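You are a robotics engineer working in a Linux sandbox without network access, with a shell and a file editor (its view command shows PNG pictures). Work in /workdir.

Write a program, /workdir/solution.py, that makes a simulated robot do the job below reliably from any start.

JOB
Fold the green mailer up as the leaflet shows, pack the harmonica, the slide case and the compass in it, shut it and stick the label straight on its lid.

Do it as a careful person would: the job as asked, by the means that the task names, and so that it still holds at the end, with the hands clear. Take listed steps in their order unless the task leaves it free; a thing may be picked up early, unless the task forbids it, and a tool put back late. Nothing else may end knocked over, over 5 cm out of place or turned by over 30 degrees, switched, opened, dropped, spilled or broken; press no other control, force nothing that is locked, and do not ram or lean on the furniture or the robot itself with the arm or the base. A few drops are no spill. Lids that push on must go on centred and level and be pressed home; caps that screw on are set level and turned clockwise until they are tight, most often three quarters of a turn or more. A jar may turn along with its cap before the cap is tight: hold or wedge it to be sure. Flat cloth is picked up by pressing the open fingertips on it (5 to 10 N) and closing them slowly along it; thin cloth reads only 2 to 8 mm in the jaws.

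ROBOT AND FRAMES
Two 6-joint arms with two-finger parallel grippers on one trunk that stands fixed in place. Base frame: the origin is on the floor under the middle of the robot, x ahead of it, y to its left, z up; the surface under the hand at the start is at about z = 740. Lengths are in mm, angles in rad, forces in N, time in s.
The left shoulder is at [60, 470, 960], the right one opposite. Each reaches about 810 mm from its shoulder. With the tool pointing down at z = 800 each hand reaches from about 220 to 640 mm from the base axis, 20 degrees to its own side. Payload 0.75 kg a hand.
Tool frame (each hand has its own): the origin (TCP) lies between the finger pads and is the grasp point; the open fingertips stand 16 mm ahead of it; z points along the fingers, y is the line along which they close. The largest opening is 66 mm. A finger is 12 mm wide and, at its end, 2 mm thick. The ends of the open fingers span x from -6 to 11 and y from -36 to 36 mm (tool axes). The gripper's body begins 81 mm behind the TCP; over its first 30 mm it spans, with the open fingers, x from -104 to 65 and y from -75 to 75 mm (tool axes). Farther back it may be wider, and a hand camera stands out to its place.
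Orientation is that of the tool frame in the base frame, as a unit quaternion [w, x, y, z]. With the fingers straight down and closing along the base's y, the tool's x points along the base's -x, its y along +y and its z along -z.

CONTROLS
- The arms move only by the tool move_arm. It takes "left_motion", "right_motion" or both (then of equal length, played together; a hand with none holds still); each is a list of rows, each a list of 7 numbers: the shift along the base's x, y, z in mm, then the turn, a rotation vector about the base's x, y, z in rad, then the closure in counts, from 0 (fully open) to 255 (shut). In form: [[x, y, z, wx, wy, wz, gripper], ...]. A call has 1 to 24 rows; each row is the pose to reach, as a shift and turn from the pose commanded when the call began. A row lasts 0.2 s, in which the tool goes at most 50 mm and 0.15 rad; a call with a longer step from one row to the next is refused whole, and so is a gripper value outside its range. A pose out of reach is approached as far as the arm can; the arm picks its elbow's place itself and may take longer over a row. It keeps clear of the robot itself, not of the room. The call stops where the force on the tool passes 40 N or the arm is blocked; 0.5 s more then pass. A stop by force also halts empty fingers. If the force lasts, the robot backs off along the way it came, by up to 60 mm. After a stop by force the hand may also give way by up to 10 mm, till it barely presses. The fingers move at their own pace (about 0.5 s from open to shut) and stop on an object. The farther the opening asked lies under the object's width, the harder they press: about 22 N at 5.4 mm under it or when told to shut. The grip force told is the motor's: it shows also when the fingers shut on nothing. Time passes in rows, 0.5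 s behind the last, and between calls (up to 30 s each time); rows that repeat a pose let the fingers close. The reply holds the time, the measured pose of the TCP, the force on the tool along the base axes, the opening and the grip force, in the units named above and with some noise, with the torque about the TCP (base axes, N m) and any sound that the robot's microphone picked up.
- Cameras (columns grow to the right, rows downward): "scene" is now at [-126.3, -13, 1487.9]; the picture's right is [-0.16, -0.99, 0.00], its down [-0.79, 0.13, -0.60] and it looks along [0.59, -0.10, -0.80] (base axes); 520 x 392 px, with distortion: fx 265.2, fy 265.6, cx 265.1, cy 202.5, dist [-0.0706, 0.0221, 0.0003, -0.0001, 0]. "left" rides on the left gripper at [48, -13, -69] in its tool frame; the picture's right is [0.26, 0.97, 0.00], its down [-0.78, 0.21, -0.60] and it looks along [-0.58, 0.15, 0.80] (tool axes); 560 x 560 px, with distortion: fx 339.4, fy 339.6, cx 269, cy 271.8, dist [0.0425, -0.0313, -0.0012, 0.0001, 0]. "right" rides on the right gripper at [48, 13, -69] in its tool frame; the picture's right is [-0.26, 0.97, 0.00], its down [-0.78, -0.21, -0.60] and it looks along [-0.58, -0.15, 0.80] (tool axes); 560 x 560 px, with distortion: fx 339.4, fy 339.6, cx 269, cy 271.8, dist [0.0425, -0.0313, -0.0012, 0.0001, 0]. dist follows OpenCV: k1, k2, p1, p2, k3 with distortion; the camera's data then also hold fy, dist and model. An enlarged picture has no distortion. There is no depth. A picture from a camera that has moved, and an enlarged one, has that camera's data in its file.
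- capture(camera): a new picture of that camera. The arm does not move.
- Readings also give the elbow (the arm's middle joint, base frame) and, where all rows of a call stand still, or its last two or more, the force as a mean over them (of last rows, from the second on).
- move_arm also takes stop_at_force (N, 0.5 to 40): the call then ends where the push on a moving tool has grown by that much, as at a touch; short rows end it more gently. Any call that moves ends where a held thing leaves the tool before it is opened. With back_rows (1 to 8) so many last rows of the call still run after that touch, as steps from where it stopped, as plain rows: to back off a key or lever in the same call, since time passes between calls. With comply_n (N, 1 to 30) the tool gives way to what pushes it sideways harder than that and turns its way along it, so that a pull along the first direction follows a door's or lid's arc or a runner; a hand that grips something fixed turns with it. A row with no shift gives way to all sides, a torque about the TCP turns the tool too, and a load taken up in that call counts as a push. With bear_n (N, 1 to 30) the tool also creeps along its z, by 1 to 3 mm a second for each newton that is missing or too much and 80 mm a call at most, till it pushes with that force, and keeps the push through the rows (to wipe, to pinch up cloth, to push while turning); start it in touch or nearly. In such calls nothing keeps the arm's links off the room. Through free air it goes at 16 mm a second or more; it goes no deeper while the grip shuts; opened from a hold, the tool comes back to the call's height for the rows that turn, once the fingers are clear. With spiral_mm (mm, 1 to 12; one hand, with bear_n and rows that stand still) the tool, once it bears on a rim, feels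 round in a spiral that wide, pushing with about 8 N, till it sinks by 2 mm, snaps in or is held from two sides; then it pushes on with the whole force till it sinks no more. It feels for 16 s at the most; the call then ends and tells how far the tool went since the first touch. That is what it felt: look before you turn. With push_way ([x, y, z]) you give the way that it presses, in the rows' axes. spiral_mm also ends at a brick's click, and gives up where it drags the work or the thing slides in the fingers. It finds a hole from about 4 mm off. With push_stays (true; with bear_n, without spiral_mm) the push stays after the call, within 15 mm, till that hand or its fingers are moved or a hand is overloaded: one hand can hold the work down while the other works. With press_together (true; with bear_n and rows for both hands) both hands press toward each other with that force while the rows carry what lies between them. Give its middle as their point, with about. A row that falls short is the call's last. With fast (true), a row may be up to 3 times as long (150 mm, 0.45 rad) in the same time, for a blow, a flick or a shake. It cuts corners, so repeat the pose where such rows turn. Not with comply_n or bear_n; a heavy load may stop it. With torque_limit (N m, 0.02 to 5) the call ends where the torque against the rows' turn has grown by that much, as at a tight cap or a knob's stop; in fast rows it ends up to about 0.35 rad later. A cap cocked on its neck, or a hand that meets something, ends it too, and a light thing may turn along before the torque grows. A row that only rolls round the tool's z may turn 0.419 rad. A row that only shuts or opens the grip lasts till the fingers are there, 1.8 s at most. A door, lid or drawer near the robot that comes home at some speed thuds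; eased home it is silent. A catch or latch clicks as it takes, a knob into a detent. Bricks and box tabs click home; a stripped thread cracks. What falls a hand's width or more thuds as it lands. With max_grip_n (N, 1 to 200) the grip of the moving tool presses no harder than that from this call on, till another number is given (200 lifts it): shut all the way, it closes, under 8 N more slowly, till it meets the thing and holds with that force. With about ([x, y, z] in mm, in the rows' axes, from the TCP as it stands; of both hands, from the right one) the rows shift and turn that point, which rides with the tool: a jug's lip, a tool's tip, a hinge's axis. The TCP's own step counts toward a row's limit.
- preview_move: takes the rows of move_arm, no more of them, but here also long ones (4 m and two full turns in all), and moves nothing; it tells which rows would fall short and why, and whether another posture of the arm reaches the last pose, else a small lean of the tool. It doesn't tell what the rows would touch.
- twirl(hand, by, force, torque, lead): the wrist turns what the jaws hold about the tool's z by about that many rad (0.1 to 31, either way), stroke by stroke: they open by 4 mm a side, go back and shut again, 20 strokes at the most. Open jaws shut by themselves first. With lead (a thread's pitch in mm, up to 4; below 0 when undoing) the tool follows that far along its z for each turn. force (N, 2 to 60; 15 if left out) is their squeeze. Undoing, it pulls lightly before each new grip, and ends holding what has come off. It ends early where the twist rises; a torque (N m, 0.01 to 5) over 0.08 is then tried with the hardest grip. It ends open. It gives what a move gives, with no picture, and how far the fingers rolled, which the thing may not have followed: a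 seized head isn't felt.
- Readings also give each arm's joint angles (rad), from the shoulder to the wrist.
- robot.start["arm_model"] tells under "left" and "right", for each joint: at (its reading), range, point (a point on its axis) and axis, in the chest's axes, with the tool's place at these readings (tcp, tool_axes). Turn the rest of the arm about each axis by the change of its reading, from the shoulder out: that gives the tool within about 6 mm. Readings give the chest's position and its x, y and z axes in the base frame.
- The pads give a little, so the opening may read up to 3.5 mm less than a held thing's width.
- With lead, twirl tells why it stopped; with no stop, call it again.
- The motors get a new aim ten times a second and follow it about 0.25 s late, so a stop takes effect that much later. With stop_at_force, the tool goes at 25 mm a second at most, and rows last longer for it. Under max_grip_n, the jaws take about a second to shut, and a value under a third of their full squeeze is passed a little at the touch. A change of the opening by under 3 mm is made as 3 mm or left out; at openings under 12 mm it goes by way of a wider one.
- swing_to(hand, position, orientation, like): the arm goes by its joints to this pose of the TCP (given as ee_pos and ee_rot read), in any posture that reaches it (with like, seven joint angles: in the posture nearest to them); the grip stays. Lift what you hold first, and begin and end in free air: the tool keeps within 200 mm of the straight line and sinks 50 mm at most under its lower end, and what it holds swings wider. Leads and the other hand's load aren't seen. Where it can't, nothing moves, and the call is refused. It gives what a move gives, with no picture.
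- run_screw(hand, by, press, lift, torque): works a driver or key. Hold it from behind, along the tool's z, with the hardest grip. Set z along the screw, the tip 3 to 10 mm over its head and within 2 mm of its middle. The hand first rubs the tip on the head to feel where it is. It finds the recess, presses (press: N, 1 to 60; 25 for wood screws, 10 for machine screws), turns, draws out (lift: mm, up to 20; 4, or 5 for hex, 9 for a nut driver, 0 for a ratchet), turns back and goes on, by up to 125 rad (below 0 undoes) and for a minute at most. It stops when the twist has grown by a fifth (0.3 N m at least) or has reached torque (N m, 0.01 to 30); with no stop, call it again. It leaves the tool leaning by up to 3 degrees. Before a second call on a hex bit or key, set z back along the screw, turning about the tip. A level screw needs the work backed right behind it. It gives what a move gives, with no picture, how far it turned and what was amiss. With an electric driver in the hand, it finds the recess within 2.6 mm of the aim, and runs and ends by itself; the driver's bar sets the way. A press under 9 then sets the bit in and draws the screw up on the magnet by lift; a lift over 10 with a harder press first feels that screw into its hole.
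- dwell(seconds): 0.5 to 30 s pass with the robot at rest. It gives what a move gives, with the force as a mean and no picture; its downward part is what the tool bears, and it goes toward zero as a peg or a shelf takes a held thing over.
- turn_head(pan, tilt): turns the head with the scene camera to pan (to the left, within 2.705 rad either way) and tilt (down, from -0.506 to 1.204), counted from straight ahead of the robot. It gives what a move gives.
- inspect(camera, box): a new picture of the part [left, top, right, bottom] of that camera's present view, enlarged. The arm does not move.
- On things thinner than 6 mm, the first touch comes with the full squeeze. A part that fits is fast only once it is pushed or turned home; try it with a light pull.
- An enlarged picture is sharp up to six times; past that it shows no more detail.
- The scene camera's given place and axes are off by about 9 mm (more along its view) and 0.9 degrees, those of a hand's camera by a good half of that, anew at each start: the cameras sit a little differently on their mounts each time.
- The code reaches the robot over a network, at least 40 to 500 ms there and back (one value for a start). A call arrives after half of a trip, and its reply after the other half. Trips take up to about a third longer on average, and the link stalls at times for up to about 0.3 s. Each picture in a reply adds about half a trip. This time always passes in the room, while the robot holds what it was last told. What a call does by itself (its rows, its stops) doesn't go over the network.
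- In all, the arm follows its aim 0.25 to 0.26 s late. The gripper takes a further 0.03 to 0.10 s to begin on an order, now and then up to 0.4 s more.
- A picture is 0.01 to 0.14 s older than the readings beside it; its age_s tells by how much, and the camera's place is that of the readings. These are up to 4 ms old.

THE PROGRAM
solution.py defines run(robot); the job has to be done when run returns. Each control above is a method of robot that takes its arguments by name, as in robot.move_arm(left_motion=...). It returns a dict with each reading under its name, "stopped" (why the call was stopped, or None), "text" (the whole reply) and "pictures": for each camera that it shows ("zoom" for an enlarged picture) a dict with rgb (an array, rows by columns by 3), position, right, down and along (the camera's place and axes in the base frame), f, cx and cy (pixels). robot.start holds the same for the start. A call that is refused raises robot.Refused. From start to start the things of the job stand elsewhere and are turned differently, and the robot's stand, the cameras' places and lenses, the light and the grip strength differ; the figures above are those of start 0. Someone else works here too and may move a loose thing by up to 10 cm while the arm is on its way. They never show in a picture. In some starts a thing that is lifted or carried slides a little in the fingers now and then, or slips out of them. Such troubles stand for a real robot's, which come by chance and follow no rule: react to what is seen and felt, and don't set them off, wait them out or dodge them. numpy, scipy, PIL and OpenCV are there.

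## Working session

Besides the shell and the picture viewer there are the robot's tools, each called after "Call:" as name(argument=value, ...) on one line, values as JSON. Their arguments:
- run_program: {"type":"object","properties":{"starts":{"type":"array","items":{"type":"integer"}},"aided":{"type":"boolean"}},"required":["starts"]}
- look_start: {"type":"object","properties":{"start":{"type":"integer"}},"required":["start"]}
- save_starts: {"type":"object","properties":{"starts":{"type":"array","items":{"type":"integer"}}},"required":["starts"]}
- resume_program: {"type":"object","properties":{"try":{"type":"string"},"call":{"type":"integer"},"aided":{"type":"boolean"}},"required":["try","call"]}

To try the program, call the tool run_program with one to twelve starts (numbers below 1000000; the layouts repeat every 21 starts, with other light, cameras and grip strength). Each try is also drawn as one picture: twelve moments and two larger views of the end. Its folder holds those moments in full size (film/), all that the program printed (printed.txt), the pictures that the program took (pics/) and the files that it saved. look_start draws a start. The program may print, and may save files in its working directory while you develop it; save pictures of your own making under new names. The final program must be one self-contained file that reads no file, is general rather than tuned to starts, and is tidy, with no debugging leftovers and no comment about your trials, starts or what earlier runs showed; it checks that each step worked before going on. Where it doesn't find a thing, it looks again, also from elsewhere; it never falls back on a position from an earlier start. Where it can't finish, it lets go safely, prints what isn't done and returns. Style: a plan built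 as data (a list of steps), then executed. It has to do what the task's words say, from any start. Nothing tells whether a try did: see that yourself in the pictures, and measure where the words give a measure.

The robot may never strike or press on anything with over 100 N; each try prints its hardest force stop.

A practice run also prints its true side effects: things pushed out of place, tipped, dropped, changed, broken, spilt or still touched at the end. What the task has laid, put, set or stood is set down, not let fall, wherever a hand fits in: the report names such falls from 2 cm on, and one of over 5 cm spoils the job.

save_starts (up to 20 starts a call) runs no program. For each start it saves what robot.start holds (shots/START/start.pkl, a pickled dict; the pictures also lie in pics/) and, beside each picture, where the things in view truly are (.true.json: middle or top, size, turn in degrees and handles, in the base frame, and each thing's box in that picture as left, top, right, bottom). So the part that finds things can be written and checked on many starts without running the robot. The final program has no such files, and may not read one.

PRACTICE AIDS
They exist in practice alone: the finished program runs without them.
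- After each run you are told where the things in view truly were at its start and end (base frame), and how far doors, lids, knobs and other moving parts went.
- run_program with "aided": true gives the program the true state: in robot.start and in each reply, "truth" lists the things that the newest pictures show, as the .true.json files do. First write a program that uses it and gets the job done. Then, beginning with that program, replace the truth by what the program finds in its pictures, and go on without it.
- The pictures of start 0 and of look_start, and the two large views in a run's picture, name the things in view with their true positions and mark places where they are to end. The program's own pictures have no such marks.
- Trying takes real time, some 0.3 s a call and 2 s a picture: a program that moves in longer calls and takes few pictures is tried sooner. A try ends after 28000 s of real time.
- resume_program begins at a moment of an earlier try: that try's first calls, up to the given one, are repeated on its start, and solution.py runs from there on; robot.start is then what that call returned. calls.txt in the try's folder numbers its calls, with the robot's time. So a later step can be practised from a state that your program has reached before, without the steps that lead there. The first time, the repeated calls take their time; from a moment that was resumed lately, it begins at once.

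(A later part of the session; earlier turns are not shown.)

```bash
cd /workdir; cat src/00_head.py src/10_mailer.py src/20_arms.py
```

```text
"""Fold the green mailer, pack it, shut it and label it.

The job is the list PLAN at the end of this file. Lengths are in mm, forces in N; angles are in
degrees, except joint angles and the yaw of a pose (rad). A pose is (x, y, yaw) on the table.
The mailer's frame has its origin under the middle of its floor, x to the right, y towards the
lid and z up. Hand targets are poses of the fingertips.
"""
import re
from collections import namedtuple

import cv2
import numpy as np
from scipy.ndimage import map_coordinates
from scipy.optimize import least_squares
from scipy.sparse.csgraph import dijkstra
from scipy.spatial import cKDTree
from scipy.spatial.transform import Rotation

TABLE = 740.0
UP = np.array([0, 0, 1.0])
NO_POINTS = np.zeros((0, 3))
LEFT, RIGHT = -1, 1
HAND = {LEFT: "left", RIGHT: "right"}


class Failed(Exception):
    """A step did not have its effect."""


def demand(condition, complaint):
    if not condition:
        raise Failed(complaint)


# ---------------------------------------------------------------- rotations and frames

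def unit(v):
    return np.asarray(v, float) / np.linalg.norm(v)


def spin(vector):
    """The rotation matrix of a rotation vector."""
    return cv2.Rodrigues(np.array(vector, float))[0]


def turn_between(start, end):
    return Rotation.from_matrix(end @ start.T).as_rotvec()


def rot_x(degrees):
    return spin([np.radians(degrees), 0, 0])


def rot_y(degrees):
    return spin([0, np.radians(degrees), 0])


def rot_z(degrees):
    return spin([0, 0, np.radians(degrees)])


def cos_sin(degrees):
    return np.cos(np.radians(degrees)), np.sin(np.radians(degrees))


def tool_axes(fingers, jaws):
    """The orientation whose fingers point one way and close along another."""
    z = unit(fingers)
    y = unit(np.asarray(jaws, float) - z * np.dot(jaws, z))
    return np.c_[np.cross(y, z), y, z]


def frame(pose):
    return spin([0, 0, pose[2]]), np.array([pose[0], pose[1], TABLE])


def to_world(pose, points):
    rot, origin = frame(pose)
    return np.asarray(points, float) @ rot.T + origin


def to_local(pose, points):
    rot, origin = frame(pose)
    return (np.asarray(points, float) - origin) @ rot


def lattice(xs, ys, zs):
    return np.stack(np.meshgrid(xs, ys, zs, indexing="ij"), -1).reshape(-1, 3).astype(float)


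# ---------------------------------------------------------------- the mailer as a hinged model

CARD = 2.8
Panel = namedtuple("Panel", "parent hinge outward outline")


def part(side, name):
    return HAND[side] + " " + name


def make_panels():
    def square(x0, x1, y0, y1):
        return [(x0, y0), (x1, y0), (x1, y1), (x0, y1)]

    flap = [(83, 224.5), (83, 254), (81, 263.5), (76, 271), (68.5, 276), (59, 278)]
    ear = [(95, 60.5), (148, 61), (148, 97.8), (122.5, 111.8), (95, 113.8)]
    wing = [(87, 118), (96, 118.5), (105, 123.5), (126, 147.5), (137, 164), (137, 201.5), (87, 219)]
    panels = {
        "floor": Panel(None, None, None, square(-98, 98, -56.5, 56.5)),
        "front": Panel("floor", (0, -56.5), (0, -1), square(-96, 96, -115.3, -56.5)),
        "back": Panel("floor", (0, 56.5), (0, 1), square(-96, 96, 56.5, 115)),
        "lid": Panel("back", (0, 115), (0, 1), square(-88, 88, 115, 224.5)),
        "flap": Panel("lid", (0, 224.5), (0, 1), flap + [(-x, y) for x, y in flap[::-1]]),
    }
    for s in HAND:
        for name, parent, hinge, outline in (
                ("front ear", "front", 95, [(x, -y) for x, y in ear]),
                ("back ear", "back", 95, ear),
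                ("outer", "floor", 98.2, square(98.2, 156.2, -58, 58)),
                ("rim", part(s, "outer"), 156.2, square(156.2, 163, -54, 54)),
                ("inner", part(s, "rim"), 163, [(163, -54), (220.5, -51), (220.5, 51), (163, 54)]),
                ("wing", "lid", 87, wing)):
            panels[part(s, name)] = Panel(parent, (s * hinge, 0), (s, 0), [(s * x, y) for x, y in outline])
    return {name: p._replace(outline=np.array(p.outline, float)) for name, p in panels.items()}


PANELS = make_panels()
FOLDS = [name.replace("inner", "roll") for name in PANELS if not name.endswith(("floor", "rim"))]


def borders(outline):
    """The corners, next corners and outward normals of a convex outline."""
    ends = np.roll(outline, -1, 0)
    normals = (ends - outline)[:, ::-1] * [1, -1] / np.linalg.norm(ends - outline, axis=1)[:, None]
    return outline, ends, normals * np.sign((outline[0] - outline.mean(0)) @ normals[0])


def within(outline, points):
    corners, _, normals = borders(outline)
    return (points[:, :2] @ normals.T - (corners * normals).sum(1)).max(1) < 0


def cut_edges(outline):
    """Short pieces (start, end, outward normal) of an outline where no other panel joins it."""
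    pieces = []
    for a, b, normal in zip(*borders(outline)):
        stops = np.linspace(a, b, int(np.linalg.norm(b - a) / 8) + 2)
        pieces += [(p, q, normal) for p, q in zip(stops, stops[1:])]
    pieces = np.array(pieces)
    beyond = (pieces[:, 0] + pieces[:, 1]) / 2 + 1.5 * pieces[:, 2]
    return pieces[~np.any([within(p.outline, beyond) for p in PANELS.values()], 0)]


def at_height(points, z):
    return np.concatenate([points, np.full(points.shape[:-1] + (1,), z)], -1)


def fill(outline):
    low, high = outline.min(0) + .5, outline.max(0) - .5
    points = lattice(*[np.linspace(a, b, int((b - a) / 11) + 2) for a, b in zip(low, high)], [CARD / 2])
    return np.vstack([points[within(outline, points)], at_height(outline, CARD / 2)])


CUTS = {name: cut_edges(p.outline) for name, p in PANELS.items()}
FILLS = {name: fill(p.outline) for name, p in PANELS.items()}


def fold_frames(folds):
    """Each panel's (rotation, shift) in the mailer's frame. A side's 'roll' is its rim's and
    its inner wall's folds together."""
    frames = {"floor": (np.eye(3), np.zeros(3))}
    for name, panel in list(PANELS.items())[1:]:
        rolled = name.endswith(("rim", "inner"))
        angle = folds.get(name.split()[0] + " roll", 0) / 2 if rolled else folds.get(name, 0)
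        rot = spin(np.radians(angle) * np.array([panel.outward[1], -panel.outward[0], 0]))
        hinge = np.array([*panel.hinge, CARD / 2])
        outer_rot, shift = frames[panel.parent]
        frames[name] = outer_rot @ rot, outer_rot @ (hinge - rot @ hinge) + shift
    return frames


def on_panel(folds, name, x, y, off=0):
    """Where the point (x, y) of the flat blank lies, off its middle plane towards the inside."""
    rot, shift = fold_frames(folds)[name]
    return rot @ [x, y, CARD / 2 + off] + shift


def card_points(pose, folds):
    return to_world(pose, np.vstack([FILLS[name] @ rot.T + shift
                                     for name, (rot, shift) in fold_frames(folds).items()]))


# ---------------------------------------------------------------- the arms

TIP = np.array([2.5, 0, 16.0])
LINKS = np.array([[0, 0, 0], [59.55, 0, 300], [0, 0, 200], [0, 0, 100], [0, 0, 104.7], [0, 0, 95]])
JOINT_ENDS = np.array([[-3.05, -1.815, .035, -3.05, -1.83, -3.05], [3.05, 1.222, 3.1, 3.05, 2.199, 3.05]])
JOINT_STIFFNESS = np.array([100, 265, 227, 60, 210, 60.0])
DOWN = np.diag([-1.0, 1, -1])
OPEN = 66
Order = namedtuple("Order", "tcp axes width")


class Aim(namedtuple("Aim", "tip axes width force", defaults=(None, (0, 0, 0)))):
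    """A pose of the fingertips, the opening (None keeps it) and the force to push with."""

    def shifted(self, by):
        return self._replace(tip=np.add(self.tip, by))

    def backed(self, by):
        return self.shifted(-by * self.axes[:, 2])

    def opened(self, width):
        return self._replace(width=width)

    def pushing(self, force):
        return self._replace(force=np.multiply(force, 1.0))

    def mirrored(self, side):
        flip = np.array([side, 1, 1])
        return Aim(flip * self.tip, flip[:, None] * self.axes * [1, side, 1], self.width, flip * self.force)

    def based(self, pose, side):
        """In the base frame, an aim that is written for the right hand in the frame of this pose.
        The left hand works in its mirror image."""
        rot, aim = frame(pose)[0], self.mirrored(side)
        return Aim(to_world(pose, aim.tip), rot @ aim.axes, aim.width, rot @ aim.force)

    def seen_from(self, pose, side):
        rot = frame(pose)[0]
        return Aim(to_local(pose, self.tip), rot.T @ self.axes, self.width, rot.T @ self.force).mirrored(side)


def shoulder(side):
    return np.array([60, -470 * side, 960.0])


def forward(side, joints):
    """TCP, tool axes, and each joint's point and axis. The joints may be a stack of postures."""
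    rot, point, pivots, axes = np.eye(3), shoulder(side) + 0 * joints[..., :3], [], []
    for k, link in enumerate(LINKS):
        axis = np.array([0, 0, side] if k in (0, 3, 5) else [0, 1, 0])
        rot = rot @ Rotation.from_rotvec(joints[..., k, None] * axis).as_matrix()
        pivots.append(point)
        axes.append(rot @ axis)
        point = point + rot @ link
    return point, rot, np.stack(pivots, -2), np.stack(axes, -2)


def postures(side, aim):
    """The joints that reach an aim, with the wrist bent down and with it bent up."""
    wrist = aim.tip - aim.axes @ (TIP + [0, 0, 200]) - shoulder(side)
    upper, fore = np.hypot(59.55, 300), 300
    bend = (wrist @ wrist - upper ** 2 - fore ** 2) / (2 * upper * fore)
    if bend > 1:
        raise Failed("a place is out of reach")
    bend, crank, swivel = np.arccos(bend), np.arctan2(59.55, 300), np.arctan2(wrist[1], wrist[0])
    lift = (np.arctan2(np.hypot(*wrist[:2]), wrist[2])
            - np.arctan2(fore * np.sin(bend), upper + fore * np.cos(bend)))
    forearm = spin([0, 0, swivel]) @ spin([0, lift + bend, 0])
    a, b, c = Rotation.from_matrix(forearm.T @ aim.axes).as_euler("ZYZ")
    return [np.array([swivel, lift - crank, bend + crank, *angles]) * [side, 1, 1, side, 1, side]
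            for angles in ((a, b, c), (a - np.copysign(np.pi, a), -b, c - np.copysign(np.pi, c)))]


def freedom(side, aims, bent_up=False):
    """How many degrees the joints keep from their ends and from a straight wrist along these aims."""
    try:
        joints = np.unwrap([postures(side, aim)[bent_up] for aim in aims], axis=0)
    except Failed:
        return -90
    return np.degrees(min((joints - JOINT_ENDS[0]).min(), (JOINT_ENDS[1] - joints).min(),
                          abs(joints[:, 4]).min(), joints[:, 2].min() - .45))


def joint_lag(side, joints, heading):
    """How far weight and friction leave the joints off their command when they head that way."""
    _, axes, pivots, joint_axes = forward(side, joints)
    centres = np.vstack([.3 * pivots[1] + .7 * pivots[2], (pivots[2:5] + pivots[3:]) / 2,
                         pivots[5] + axes @ [-12, 0, -5]])
    weights = np.outer([.79, .32, .41, .115, .85], -9.81e-3 * UP)
    upper, fore = (joint_axes[k] @ np.cross(centres[k - 1:] - pivots[k], weights[k - 1:]).sum(0) for k in (1, 2))
    sag = np.array([0, .07 + .145 * upper, .1 * fore, 0, .05, 0])
    friction = np.array([.13, .145 * upper - .09, .55, .15, .25, .2])
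    return np.radians(sag - friction * heading)


def tip_slopes(side, joints):
    """How the fingertips shift with each joint, a row each."""
    tcp, axes, pivots, joint_axes = forward(side, joints)
    return np.cross(joint_axes, tcp + axes @ TIP - pivots)


class Arm:
    """One arm: its readings, the errors in them, and what it was last told."""

    def __init__(self, side, reading):
        self.side = side
        self.errors = np.zeros(12)  # six joint offsets, then the turn and the shift of the camera's mount
        self.read(reading)
        self.rest()

    @property
    def offsets(self):
        return self.errors[:6]

    def read(self, reading):
        name = HAND[self.side]
        self.joints = np.delete(reading[name + "_joint angles"], 2)
        self.tcp, self.width = np.array(reading[name + "_ee_pos"]), reading[name + "_width"]
        self.squeeze = reading[name + "_grasp_force"]

    def true_aim(self):
        tcp, axes = forward(self.side, self.joints + self.offsets)[:2]
        return Aim(self.tcp + tcp - forward(self.side, self.joints)[0] + axes @ TIP, axes, self.width)

    def rest(self):
        self.aim = self.true_aim()
        self.planned, self.heading, self.trim = self.joints, np.zeros(6), np.zeros(6)
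        self.order = self.command(self.width)

    def command(self, width):
        joints = self.planned - joint_lag(self.side, self.planned, self.heading) + self.trim
        return Order(*forward(self.side, joints)[:2], width)

    def head_for(self, aim):
        """The command under which the soft joints bring the fingertips to the aim and push there."""
        joints = min(postures(self.side, aim), key=lambda q: abs(q - self.planned).sum()) - self.offsets
        joints += tip_slopes(self.side, joints) @ aim.force / 1000 / JOINT_STIFFNESS
        self.heading = np.clip(self.heading + (joints - self.planned) / np.radians(.08), -1, 1)
        self.aim, self.planned, self.trim = aim, joints, .9 * self.trim
        return self.command(aim.width)

    def correct(self, error):
        """The command that takes this error out of the fingertips' place."""
        slopes = tip_slopes(self.side, self.joints)[:3]
        for k, change in enumerate(-np.linalg.solve(slopes @ slopes.T + 400 * np.eye(3), slopes @ error)):
            if abs(change) * np.linalg.norm(slopes[k]) < .4:
                continue
            goes_on = self.heading[k] * np.sign(change) > .9
            self.trim[k] = change + (self.trim[k] if goes_on else self.joints[k] - self.planned[k])
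            self.heading[k] = np.sign(change)
        return self.command(self.aim.width)


def between(start, end, share):
    """The aim or command part of the way from one to another."""
    return type(start)(*[spin(share * turn_between(a, b)) @ a if np.ndim(a) == 2 else a + share * np.subtract(b, a)
                         for a, b in zip(start, end)])


def in_rows(start, ends, step, turn):
    """Rows that lead all hands through the ends, in steps of at most that length, turn and 3 N."""
    rows = []
    for end in ends:
        sizes = [np.linalg.norm(turn_between(start[s].axes, e.axes)) / turn for s, e in end.items()]
        sizes += [np.linalg.norm(np.subtract(a, b)) / most for s in end
                  for a, b, most in zip(start[s][::3], end[s][::3], (step, 3))]
        count = max(1, int(np.ceil(max(sizes) - 1e-6)))
        rows += [{s: between(start[s], end[s], (k + 1) / count) for s in end} for k in range(count)]
        start = end
    return rows


class Rig:
    """Both arms, moved by aims in the base frame."""

    def __init__(self, robot):
        self.robot = robot
        self.arms = {side: Arm(side, robot.start) for side in HAND}
        self.hold_still()

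    def read(self, reply):
        for arm in self.arms.values():
            arm.read(reply)
        return reply

    def wait(self, seconds):
        self.read(self.robot.dwell(seconds=seconds))

    def set_order(self, arm):
        x, y, z, w = Rotation.from_matrix(arm.order.axes).as_quat()
        return self.read(self.robot.swing_to(hand=HAND[arm.side], position=arm.order.tcp.tolist(),
                                             orientation=np.array([w, x, y, z]).tolist(),
                                             like=np.insert(arm.planned, 2, 0).tolist()))

    def hold_still(self):
        """Command both hands to where they stand, which gives rows a known origin again."""
        for arm in self.arms.values():
            width = arm.order.width
            arm.rest()
            arm.aim, arm.order = arm.aim.opened(width), arm.order._replace(width=width)
            try:
                self.set_order(arm)
            except self.robot.Refused:
                arm.order = Order(*forward(arm.side, arm.joints)[:2], width)

    def swing(self, side, joints):
        """Go by the joints, through free air, to these true joint angles; by rows where that is refused."""
        arm = self.arms[side]
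        arm.planned, arm.trim = joints - arm.offsets, np.zeros(6)
        arm.heading = np.sign(arm.planned - arm.joints)
        tcp, axes = forward(side, joints)[:2]
        before = arm.order
        arm.aim, arm.order = Aim(tcp + axes @ TIP, axes, before.width), arm.command(before.width)
        try:
            stopped = self.set_order(arm)["stopped"]
        except self.robot.Refused:
            goal, arm.order, stopped = arm.order, before, None
            self.play([{side: goal}])
        if stopped:
            self.hold_still()
            raise Failed(stopped)

    def send(self, rows, options):
        motions = {HAND[side] + "_motion": [
            [*(row[side].tcp - arm.order.tcp).tolist(), *turn_between(arm.order.axes, row[side].axes).tolist(),
             int(round(255 * (1 - np.clip(row[side].width / OPEN, 0, 1))))] for row in rows]
            for side, arm in self.arms.items() if side in rows[0]}
        reply = self.read(self.robot.move_arm(**motions, **options))
        for side, order in rows[-1].items():
            self.arms[side].order = order
        return reply

    def play(self, rows, **options):
        """Send rows of commands and return the replies' text. Card that slides off a finger stops
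        a call; the rows then go on."""
        said, stops = "", 0
        while rows:
            orders = {side: arm.order for side, arm in self.arms.items()}
            rows = in_rows(orders, rows, 46, .125)
            far = [k for k, row in enumerate(rows)
                   if any(np.linalg.norm(turn_between(orders[s].axes, row[s].axes)) > 1.3 for s in row)]
            count = min(24, len(rows), *far)
            reply = self.send(rows[:count], options)
            said += reply["text"]
            short = re.search(r"short by ([\d.]+) mm", reply["text"])
            if reply["stopped"] or short:
                plans = {side: dict(vars(arm)) for side, arm in self.arms.items()}
                self.hold_still()
                stops += 1
                harmless = "left the tool" in reply["stopped"] if reply["stopped"] else float(short[1]) < 5
                if stops > 6 or not harmless:
                    raise Failed(reply["stopped"] or "a place is out of reach")
                for side, arm in self.arms.items():
                    vars(arm).update({key: plans[side][key] for key in ("aim", "planned", "heading", "trim")})
                if reply["stopped"]:
                    count = int(re.search(r"row (\d+)", reply["stopped"])[1]) - 1
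                rows = [{**orders, **row} for row in rows]
            rows = rows[count:]
        return said

    def move(self, ways, step=25, turn=.11, hold=0, **options):
        """Lead hands along equally long lists of aims, at step mm and turn rad a row at most."""
        start = {side: self.arms[side].aim for side in ways}
        ends, last = [], start
        for aims in zip(*ways.values()):
            last = {s: a.opened(last[s].width if a.width is None else a.width) for s, a in zip(ways, aims)}
            ends.append(last)
        rows = in_rows(start, ends + ends[-1:] * hold, step, turn)
        orders = [{s: self.arms[s].head_for(aim) for s, aim in row.items()} for row in rows]
        return self.play(orders, **options)

    def settle(self, side):
        """Bring the fingertips close to their aim in free air."""
        arm = self.arms[side]
        for _ in range(3):
            error = arm.true_aim().tip - arm.aim.tip
            if np.linalg.norm(error) < 1.8:
                break
            self.play([{side: arm.correct(.7 * error)}])


# ---------------------------------------------------------------- ways through free air

HAND_BALLS = np.array([(0, y, -93, 21) for y in range(-60, 61, 20)] + [(0, 0, z, 38) for z in range(-225, -120, 25)]
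                      + [(-108, 0, -117, 29), (-85, 0, -117, 29), (-50, 0, -122, 20), (49, 0, -78, 25)])
FINGER_BALLS = np.array([(2.5, 1, 11, 7), (2, 4, -2, 11), (1, 9, -20, 18), (0, 15, -45, 25), (0, 17, -68, 24)])
ROOMY = 25


def hand_balls(width):
    """Balls (x, y, z, radius) in the tool frame that cover a hand."""
    finger = FINGER_BALLS + [0, width / 2, 0, 0]
    return np.vstack([HAND_BALLS, finger, finger * [1, -1, 1, 1]])


def arm_balls(side, joints, width, load=()):
    """Centres and radii of balls that cover an arm and its load in a stack of postures."""
    tcp, axes, pivots, _ = forward(side, joints)
    balls = np.vstack([hand_balls(width), *load])
    shares = np.linspace(0, .85, 7)[:, None]
    forearm = pivots[:, None, 2] * (1 - shares) + pivots[:, None, 4] * shares
    return (np.hstack([tcp[:, None] + balls[:, :3] @ axes.transpose(0, 2, 1), forearm]),
            np.r_[balls[:, 3], np.full(len(shares), 40)])


def free_room(tree, points):
    """How far points are from the obstacles in the tree and from the robot's trunk."""
    return np.minimum(tree.query(points, distance_upper_bound=80)[0],
                      np.maximum(points[..., 0] - 168, points[..., 2] - 873))


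class Router:
    """Finds joint postures that lead one arm clear of the table, the things, the trunk and the other arm."""

    def __init__(self, rig, side, obstacles, load=()):
        self.side, self.arm, self.load = side, rig.arms[side], load
        other = rig.arms[-side]
        centres, self.other_radii = arm_balls(-side, (other.joints + other.offsets)[None], other.width)
        self.other, self.tree = centres[0], cKDTree(obstacles)

    def room(self, joints):
        centres, radii = arm_balls(self.side, joints, self.arm.width, self.load)
        gaps = [free_room(self.tree, centres), centres[..., 2] - TABLE,
                (np.linalg.norm(centres[:, :, None] - self.other, axis=-1) - self.other_radii).min(-1)]
        return (np.min(gaps, 0) - radii).min(1)

    def leg_cost(self, start, end):
        length = np.linalg.norm((end - start) * [1, 1, 1, .4, .5, .3])
        room = self.room(np.linspace(start, end, int(length / .03) + 2))
        return .1 + length + (np.maximum(0, ROOMY - room) ** 2).sum() / 400 + 30 * (room.min() < 0)

    def stops_near(self, joints):
        tcp, axes = forward(self.side, joints)[:2]
        aim, out = Aim(tcp + axes @ TIP, axes), np.array([0, -self.side, 0])
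        for by in (70 * UP, 150 * UP, -80 * axes[:, 2], 60 * UP + 120 * out, 140 * UP + 200 * out):
            if freedom(self.side, [aim.shifted(by)], bool(joints[4] < 0)) > 2:
                yield postures(self.side, aim.shifted(by))[bool(joints[4] < 0)]

    def route(self, goal):
        start = self.arm.joints + self.arm.offsets
        if self.room(np.linspace(start, goal, 40)).min() > ROOMY:
            return [start, goal]
        stops = [start, goal, *self.stops_near(start), *self.stops_near(goal), postures(self.side, home(self.side))[0]]
        costs = np.zeros((len(stops), len(stops)))
        for i, j in zip(*np.triu_indices(len(stops), 1)):
            costs[i, j] = self.leg_cost(stops[i], stops[j])
        before = dijkstra(costs, directed=False, indices=1, return_predecessors=True)[1]
        way = [0]
        while way[-1] != 1:
            way.append(before[way[-1]])
        return [stops[k] for k in way]


def home(side):
    return Aim(np.array([280, -430.0 * side, 1000]), DOWN)
```

```bash
cd /workdir; cat src/30_vision.py src/35_calibration.py src/40_things.py
```

```text
# ---------------------------------------------------------------- pictures

def camera_axes(view):
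    u, _, v = np.linalg.svd(np.c_[view["right"], view["down"], view["along"]])
    return u @ v


def placed(view, position, axes):
    return {**view, "position": position, "right": axes[:, 0], "down": axes[:, 1], "along": axes[:, 2]}


def nudged(view, change):
    """The view with its camera turned by change[:3] and shifted by change[3:]."""
    return placed(view, view["position"] + change[3:], spin(change[:3]) @ camera_axes(view))


def project(view, points):
    ray = (np.asarray(points, float) - view["position"]) @ camera_axes(view)
    x, y = ray[..., 0] / ray[..., 2], ray[..., 1] / ray[..., 2]
    if view.get("dist") is not None:
        k1, k2, p1, p2, k3 = view["dist"]
        r = x * x + y * y
        gain = 1 + k1 * r + k2 * r ** 2 + k3 * r ** 3
        x, y = (x * gain + 2 * p1 * x * y + p2 * (r + 2 * x * x),
                y * gain + p1 * (r + 2 * y * y) + 2 * p2 * x * y)
    return np.stack([view["f"] * x + view["cx"], view.get("fy", view["f"]) * y + view["cy"]], -1)


def blur(image, sigma):
    return cv2.GaussianBlur(np.asarray(image, np.float32), (0, 0), sigma)


def blobs(mask, size):
    """The parts of a mask that are at least size pixels thick."""
    return cv2.morphologyEx(mask.astype(np.uint8), cv2.MORPH_OPEN, np.ones((size, size)))


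def green_and_hidden(view):
    """How much each pixel is green card (0 to 1), and where an arm hides the card."""
    rgb = blur(view["rgb"], .6)
    light = rgb.mean(-1)
    green = rgb[..., 1] - (rgb[..., 0] + rgb[..., 2]) / 2
    tint = blur(green, 1) / (blur(light, 1) + 8)
    plain = tint < .2
    bright = plain & (light > np.percentile(light[plain], 55))
    table_tint, table_light = np.median(tint[bright]), np.median(light[bright])
    dark = plain & (light < table_light * np.where(tint < table_tint - .025, .85, .66))
    hidden = cv2.dilate(blobs(dark, 7), np.ones((7, 7)))
    return np.clip((green / (light + 8) - table_tint - .07) / .18, 0, 1), hidden > 0


# ---------------------------------------------------------------- following the mailer

POSE = ("x", "y", "yaw")


class Tracker:
    """Fits a drawing of the mailer to one picture, but for the room between the covered points.
    A state is a dict of x, y, yaw and the folds."""

    def __init__(self, view, covered=()):
        self.view = view
        self.green, hidden = green_and_hidden(view)
        self.weight = np.float32(~hidden)
        if len(covered):
            cv2.fillConvexPoly(self.weight, cv2.convexHull(np.int32(project(view, covered))), 0)

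    def frames(self, state):
        rot, origin = frame((state["x"], state["y"], np.radians(state["yaw"])))
        return {name: (rot @ r, rot @ t + origin) for name, (r, t) in fold_frames(state).items()}

    def cuts_in_view(self, state):
        """For each panel, the pieces of cut edge that face the camera and that no panel hides."""
        frames, eye = self.frames(state), self.view["position"]
        middles = np.vstack([at_height(CUTS[n][:, :2].mean(1), CARD / 2) @ r.T + t for n, (r, t) in frames.items()])
        normals = np.vstack([at_height(CUTS[n][:, 2], 0) @ r.T for n, (r, _) in frames.items()])
        seen = ((eye - middles) * normals).sum(1) > 0
        for name, (rot, shift) in frames.items():
            points, ways = (middles - shift) @ rot, (eye - middles) @ rot
            share = (CARD / 2 - points[:, 2]) / (ways[:, 2] + 1e-9)
            seen &= ~((share > .002) & within(PANELS[name].outline, points + share[:, None] * ways))
        stops = np.cumsum([len(CUTS[name]) for name in frames])[:-1]
        return {name: CUTS[name][mask] for name, mask in zip(frames, np.split(seen, stops))}

    def draw(self, state, cuts):
        """The mailer's green faces as 1, with the table and the brown cut edges as 0."""
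        faces, edges = [], []
        for name, (rot, shift) in self.frames(state).items():
            outline, ends = PANELS[name].outline, cuts[name][:, :2]
            faces.append(np.vstack([at_height(outline, 0), at_height(outline, CARD)]) @ rot.T + shift)
            edges.append(np.hstack([at_height(ends, .5), at_height(ends[:, ::-1], CARD - .5)]) @ rot.T + shift)
        image = np.zeros(self.green.shape, np.uint8)
        pixels = np.int32(project(self.view, np.vstack(faces)) * 16)
        for corners in np.split(pixels, np.cumsum([len(f) for f in faces])[:-1]):
            cv2.fillConvexPoly(image, cv2.convexHull(corners), 1, shift=4)
        cv2.fillPoly(image, np.int32(project(self.view, np.vstack(edges)) * 16), 0, shift=4)
        return image

    def difference(self, state, cuts, sigma):
        step = max(1, int(sigma))
        image = (self.draw(state, cuts) - self.green) * self.weight
        return blur(cv2.resize(image, None, fx=1 / step, fy=1 / step, interpolation=cv2.INTER_AREA),
                    sigma / step).ravel() * step

    def cost(self, state, sigma=2):
        return float((self.difference(state, self.cuts_in_view(state), sigma) ** 2).sum())

    def scan(self, state, name, angles):
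        return min(({**state, name: a} for a in angles), key=self.cost)

    def jump(self, state):
        """The state shifted and turned to where it covers most of the picture's green."""
        small = dict(dsize=None, fx=.25, fy=.25, interpolation=cv2.INTER_AREA)
        pad = 40
        score = np.pad(cv2.resize((2 * self.green - 1) * self.weight, **small), pad)
        here = np.array([state["x"], state["y"], TABLE])
        pixels_per_mm = (project(self.view, here + np.eye(3)[:2]) - project(self.view, here)).T
        best = []
        for turn in range(-42, 43, 6):
            turned = {**state, "yaw": state["yaw"] + turn}
            shape = cv2.resize(np.float32(self.draw(turned, self.cuts_in_view(turned))), **small)
            _, peak, _, at = cv2.minMaxLoc(cv2.matchTemplate(score, shape, cv2.TM_CCORR))
            dx, dy = np.linalg.solve(pixels_per_mm, (np.array(at) - pad) * 4.0)
            best.append((peak, {**turned, "x": state["x"] + dx, "y": state["y"] + dy}))
        return max(best, key=lambda b: b[0])[1]

    def refine(self, state, spread, sigmas=(8, 8, 4, 4, 2, 2)):
        """Gauss-Newton on the values named in spread, each held to its start by that spread."""
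        names, start = list(spread), dict(state)
        pull = np.array([1 / spread[n] for n in names])
        for sigma in sigmas:
            cuts = self.cuts_in_view(state)
            error = self.difference(state, cuts, sigma)
            columns = []
            for name in names:
                d = (1 + sigma / 4) * (.4 if name == "yaw" else .8 if name in POSE else 1.5)
                low, high = (self.difference({**state, name: state[name] + e}, cuts, sigma) for e in (-d, d))
                columns.append((high - low) / (2 * d))
            slope, moved = np.array(columns), np.array([state[n] - start[n] for n in names])
            change = np.linalg.solve(slope @ slope.T / 4 + np.diag(pull ** 2), -slope @ error / 4 - pull ** 2 * moved)
            state = {**state, **{n: state[n] + c for n, c in zip(names, change)}}
        return state

    def misfit(self, state):
        """The area in which drawing and picture plainly differ, as a share of the green."""
        wrong = blobs(abs(self.draw(state, self.cuts_in_view(state)) - self.green) * self.weight > .7, 5)
        return wrong.sum() / max(1, self.green.sum())


# ---------------------------------------------------------------- calibration on the flat blank

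HALF_OUTLINE = (
    [(0, -104.5), (6, -106), (10, -110.5), (11, -115.3), (96, -115.3), (96, -113.8), (122.5, -111.8), (148, -97.8),
     (148, -63.5), (145, -60.5), (130, -60.5)],
    [(150, -58), (158, -58), (158, -54), (220.5, -51), (220.5, 51), (158, 54), (158, 58), (150, 58)],
    [(145, 60.5), (148, 63.5), (148, 97.8), (122.5, 111.8), (104, 113.2)],
    [(105, 123.5), (115, 133.5), (126, 147.5), (137, 164), (137, 201.5), (89, 218), (88.5, 225.5), (83, 226),
     (83, 254), (81, 263.5), (76, 271), (68.5, 276), (59, 278), (0, 278)])
Match = namedtuple("Match", "points pixels normals change")


def outline_samples():
    """Points along the flat blank's upper edge, and the outward normals there."""
    samples = []
    for run in HALF_OUTLINE:
        for a, b in zip(np.array(run), np.array(run[1:])):
            along, length = unit(b - a), np.linalg.norm(b - a)
            count = int((length - 3) / 4)
            for d in 1.5 + (np.arange(count) + .5) * (length - 3) / max(1, count):
                samples += [[(s * x, y) for x, y in (a + d * along, along[::-1] * [1, -1])] for s in HAND]
    samples = np.array(samples)
    return at_height(samples[:, 0], CARD), at_height(samples[:, 1], 0)


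def match_outline(view, pose, spread):
    """Find the blank's outline in a view, while correcting its camera by about spread (rad, mm)."""
    points, outward = outline_samples()
    world, beyond, further = (to_world(pose, points + d) for d in (0, outward / 2, np.cross(UP, outward) / 2))
    rgb = blur(view["rgb"], .7)
    green, light = rgb[..., 1] - (rgb[..., 0] + rgb[..., 2]) / 2, rgb.mean(-1)
    card = blur(green, .7) > .24 * (blur(light, .7) + 8)
    if card.sum() < 500:
        return None
    dark = cv2.dilate(blobs((light < .75 * np.median(light[card])) & ~card, 11), np.ones((11, 11)))
    change, each = np.zeros(6), np.arange(len(points))
    for reach in (60, 40, 25, 12, 6, 3, 3):
        camera = nudged(view, change)
        pixels = project(camera, world)
        normals = (project(camera, further) - pixels)[:, ::-1] * [1, -1]
        normals *= (np.sign(((project(camera, beyond) - pixels) * normals).sum(1))
                    / np.linalg.norm(normals, axis=1))[:, None]
        steps = np.arange(-reach - 2, reach + 2.1, .5)
        probes = (pixels[:, None] + steps[:, None] * normals[:, None]).transpose(2, 0, 1)[::-1]
        levels = map_coordinates(green, probes, order=1, mode="nearest")
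        drops = (levels[:, :-4] - levels[:, 4:]) * (map_coordinates(dark, probes, order=0, cval=1)[:, 2:-2] == 0)
        best = np.clip(np.argmax(drops * (1 - .3 * abs(steps[2:-2]) / reach), 1), 1, drops.shape[1] - 2)
        a, b, c = (drops[each, best + d] for d in (-1, 0, 1))
        found = steps[2:-2][best] + np.clip((a - c) / np.minimum(a - 2 * b + c, -1e-6), -2, 2) / 4
        good = (b > .2 * np.median(green[card])) & ((world - camera["position"]) @ camera["along"] > 20)
        good &= (pixels > 3).all(1) & (pixels < np.array(green.shape[::-1]) - 4).all(1)
        if good.sum() < 12:
            return None
        pixels = pixels + found[:, None] * normals

        def misses(c):
            return ((project(nudged(view, c), world[good]) - pixels[good]) * normals[good]).sum(1)

        def residuals(c):
            r = misses(c) / max(.5, reach / 8)
            return np.r_[np.sign(r) * np.sqrt(np.log1p(r * r)), c / np.repeat(spread, 3)]

        change = least_squares(residuals, change, x_scale=np.repeat([.01, 2], 3)).x
    if np.median(abs(misses(change))) > .6:
        return None
    kept = each[good][abs(misses(change)) < 1.5]
    return Match(points[kept], pixels[kept], normals[kept], change)


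def hand_view(side, joints, view, errors):
    """A hand's picture with its camera where the joints' offsets and the mount's errors put it."""
    (read_tcp, read_axes), (tcp, axes) = (forward(side, q)[:2] for q in (joints, joints + errors[:6]))
    return placed(view, tcp + axes @ (read_axes.T @ (view["position"] - read_tcp) + errors[9:]),
                  axes @ spin(errors[6:9]) @ read_axes.T @ camera_axes(view))


def solve_errors(rig, sightings, pose, first_pose):
    """Set both arms' errors to what fits all (side, joints, view, match) best; return the blank's pose."""
    spread = np.r_[np.radians([.5, .5, .7, 2.5, 2.5, 2.5]), [.008] * 3, [3] * 3]

    def residuals(x):
        errors = {LEFT: x[3:15], RIGHT: x[15:]}
        parts = [(x[:3] - first_pose) / [20, 20, .03], x[3:15] / spread, x[15:] / spread]
        for side, joints, view, match in sightings:
            pixels = project(hand_view(side, joints, view, errors[side]), to_world(x[:3], match.points))
            parts.append(((pixels - match.pixels) * match.normals).sum(1) * np.sqrt(20 / len(pixels)))
        return np.concatenate(parts)

    x = least_squares(residuals, np.r_[pose, rig.arms[LEFT].errors, rig.arms[RIGHT].errors],
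                      x_scale=np.r_[1, 1, .003, ([.003] * 9 + [1] * 3) * 2], max_nfev=8).x
    rig.arms[LEFT].errors, rig.arms[RIGHT].errors = x[3:15], x[15:]
    return x[:3]


# ---------------------------------------------------------------- finding the other things

class Block(namedtuple("Block", "pose size base")):
    """An upright box that stands base mm above the table. Its length lies along its frame's x."""

    def points(self):
        spans = [np.linspace(-s / 2, s / 2, int(s / 12) + 2) for s in self.size]
        return to_world(self.pose, lattice(*spans) + [0, 0, self.base + self.size[2] / 2])

    def covers(self, point):
        return (abs(to_local(self.pose, point)[:2]) < np.array(self.size[:2]) / 2).all()


Patch = namedtuple("Patch", "pose length width fullness")
Item = namedtuple("Item", "size round inset coloured colour")
ITEMS = {
    "harmonica": Item((100, 27, 18), False, (86, 23), (5, 13), lambda top: (top.red - .8 * top.yellow - .05) / .15),
    "slide case": Item((54, 54, 17), False, (44, 27), (0, 7), lambda top: (top.yellow - abs(top.red) - .3) / .3),
    "compass": Item((50, 50, 16), True, (47, 47), (1, 14), lambda top: (top.yellow + top.red - .6) / .25),
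}
BOARD_TOP = 8
LABEL_SIZE = (50, 76, 1)
FEEDER_SIZE = (120, 118, 75)
FEEDER_BEHIND_LABEL = 45
WHOLE_TABLE = ((180, -700), (800, 700))


class TopView:
    """The colours of a picture on a level grid, height mm above the table, between two corners."""

    def __init__(self, view, corners, height, pitch=.5):
        (x0, y0), (x1, y1) = corners
        self.pitch = pitch
        self.grid = np.stack(np.meshgrid(np.arange(x0, x1, pitch), np.arange(y0, y1, pitch), [TABLE + height]), -1)[:, :, 0]
        pixels = np.float32(project(view, self.grid))
        pixels[(self.grid - view["position"]) @ view["along"] < 30] = -9
        red, green, blue = cv2.split(cv2.remap(blur(view["rgb"], .7), pixels, None, cv2.INTER_LINEAR))
        self.light = (red + green + blue) / 3
        self.yellow = (np.minimum(red, green) - blue) / (self.light + 10)
        self.red = (red - green) / (self.light + 10)
        self.wood = (self.yellow > .15) & (self.red > .07)

    def patches(self, mask, thinnest, gap):
        """The rectangles round the parts of a mask that are thick enough, joined over gaps."""
        mask = blobs(mask, int(thinnest / self.pitch))
        count, labels = cv2.connectedComponents(cv2.dilate(mask, np.ones((int(gap / self.pitch) + 1,) * 2)))
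        found = []
        for k in range(1, count):
            hull = cv2.convexHull(np.float32(self.grid[(labels == k) & (mask > 0)][:, :2]))
            (x, y), (a, b), angle = cv2.minAreaRect(hull)
            found.append(Patch(np.array([x, y, np.radians(angle + 90 * (a < b))]), max(a, b), min(a, b),
                               cv2.contourArea(hull) / (a * b + 1)))
        return found


def best_patch(patches, length, width, tolerance):
    def misfit(patch):
        return max(abs(patch.length - length), abs(patch.width - width))

    return min((p for p in patches if misfit(p) < tolerance), key=misfit, default=None)


def draw_item(item, yaw, slant, pitch):
    """An item's coloured rim and sides as a view with this slant shows them at the level of its top."""
    def outline(size):
        corners = [cos_sin(a) for a in range(0, 360, 10)] if item.round else [(1, 1), (-1, 1), (-1, -1), (1, -1)]
        return (np.array(corners) * size[:2] / 2) @ rot_z(yaw)[:2, :2].T

    half = int((max(item.size) / 2 + 18) / pitch)
    image = np.zeros((2 * half + 1, 2 * half + 1), np.uint8)
    for size, depths, value in ((item.size, item.coloured, 1), (item.inset, (0, item.coloured[0]), 0)):
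        points = np.vstack([outline(size) + slant * depth for depth in depths])
        cv2.fillConvexPoly(image, cv2.convexHull(np.int32((points / pitch + half) * 16)), value, shift=4)
    return blur(image, 1)


def match_item(view, item, corners, base, yaws, pitch):
    """How well, and at which pose, an item's drawing fits between two corners."""
    top = TopView(view, corners, base + item.size[2], pitch)
    colour = blur(np.clip(item.colour(top), 0, 1), 1)
    ray = view["position"] - top.grid.mean((0, 1))
    fits = []
    for yaw in yaws:
        drawing = draw_item(item, yaw, ray[:2] / ray[2], pitch)
        shared, own = (cv2.filter2D(a, -1, b, borderType=cv2.BORDER_CONSTANT) for a, b in (
            (colour, drawing), (colour ** 2, np.float32(blur(drawing, 4 / pitch) > .01))))
        scores = 2 * shared / (own + (drawing ** 2).sum())
        at = np.unravel_index(scores.argmax(), scores.shape)
        fits.append((scores[at], *top.grid[at][:2], np.radians(yaw)))
    return max(fits)


def around(place, reach):
    return np.array(place[:2]) + np.outer([-1, 1], [reach, reach])


def find_item(view, name, corners, least_fit):
    """An item as a block that lies on the board or on the table, or None."""
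    item, base = ITEMS[name], BOARD_TOP
    _, *place, yaw = match_item(view, item, corners, base, range(0, 1 if item.round else 180, 6), 1.5)
    near = around(place, max(item.size) / 2 + 20)
    if TopView(view, near, base, 2).wood.mean() < .15:
        base = 0
    yaws = [0] if item.round else np.degrees(yaw) + np.arange(-6, 7)
    fit, *pose = match_item(view, item, near, base, yaws, .5)
    return Block(np.array(pose), item.size, base) if fit > least_fit else None


def find_label(view, corners, height=FEEDER_SIZE[2]):
    """The pose of the label at a height, with y along it and away from the robot, or None."""
    top = TopView(view, corners, height)
    paper = cv2.morphologyEx(top.light, cv2.MORPH_CLOSE, np.ones((7, 7)))
    patches = [patch for share in (.9, .85, .78, .7)
               for patch in top.patches(paper > share * np.percentile(paper, 99.5), 1.5, 0)]
    patch = best_patch(patches, *LABEL_SIZE[1::-1], 9)
    return patch and np.array([*patch.pose[:2], (patch.pose[2] + np.pi / 2) % np.pi - np.pi])


def feeder_under(label):
    """The feeder together with the label that hangs over its front."""
    depth = FEEDER_BEHIND_LABEL + (FEEDER_SIZE[1] + LABEL_SIZE[1]) / 2
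    middle = to_world(label, [0, (depth - LABEL_SIZE[1]) / 2, 0])
    return Block(np.r_[middle[:2], label[2]], (FEEDER_SIZE[0], depth, FEEDER_SIZE[2]), 0)


def find_board(view):
    top = TopView(view, WHOLE_TABLE, BOARD_TOP, 2)
    patch = best_patch(top.patches(top.wood, 10, 0), 260, 160, 70)
    return patch and Block(patch.pose, (patch.length, patch.width, BOARD_TOP), 0)


def leaflet_points(view):
    """Points that fill the room above the pale paper at the back of the table."""
    top = TopView(view, ((560, -350), (780, 350)), 0, 3)
    pale = (top.light > 1.25 * np.percentile(top.light, 35)) & (top.yellow < .15)
    foot = top.grid[::4, ::4][blobs(cv2.morphologyEx(np.uint8(pale), cv2.MORPH_CLOSE, np.ones((5, 5))), 7)[::4, ::4] > 0]
    return (foot + np.arange(0, 200, 25)[:, None, None] * UP).reshape(-1, 3)
```

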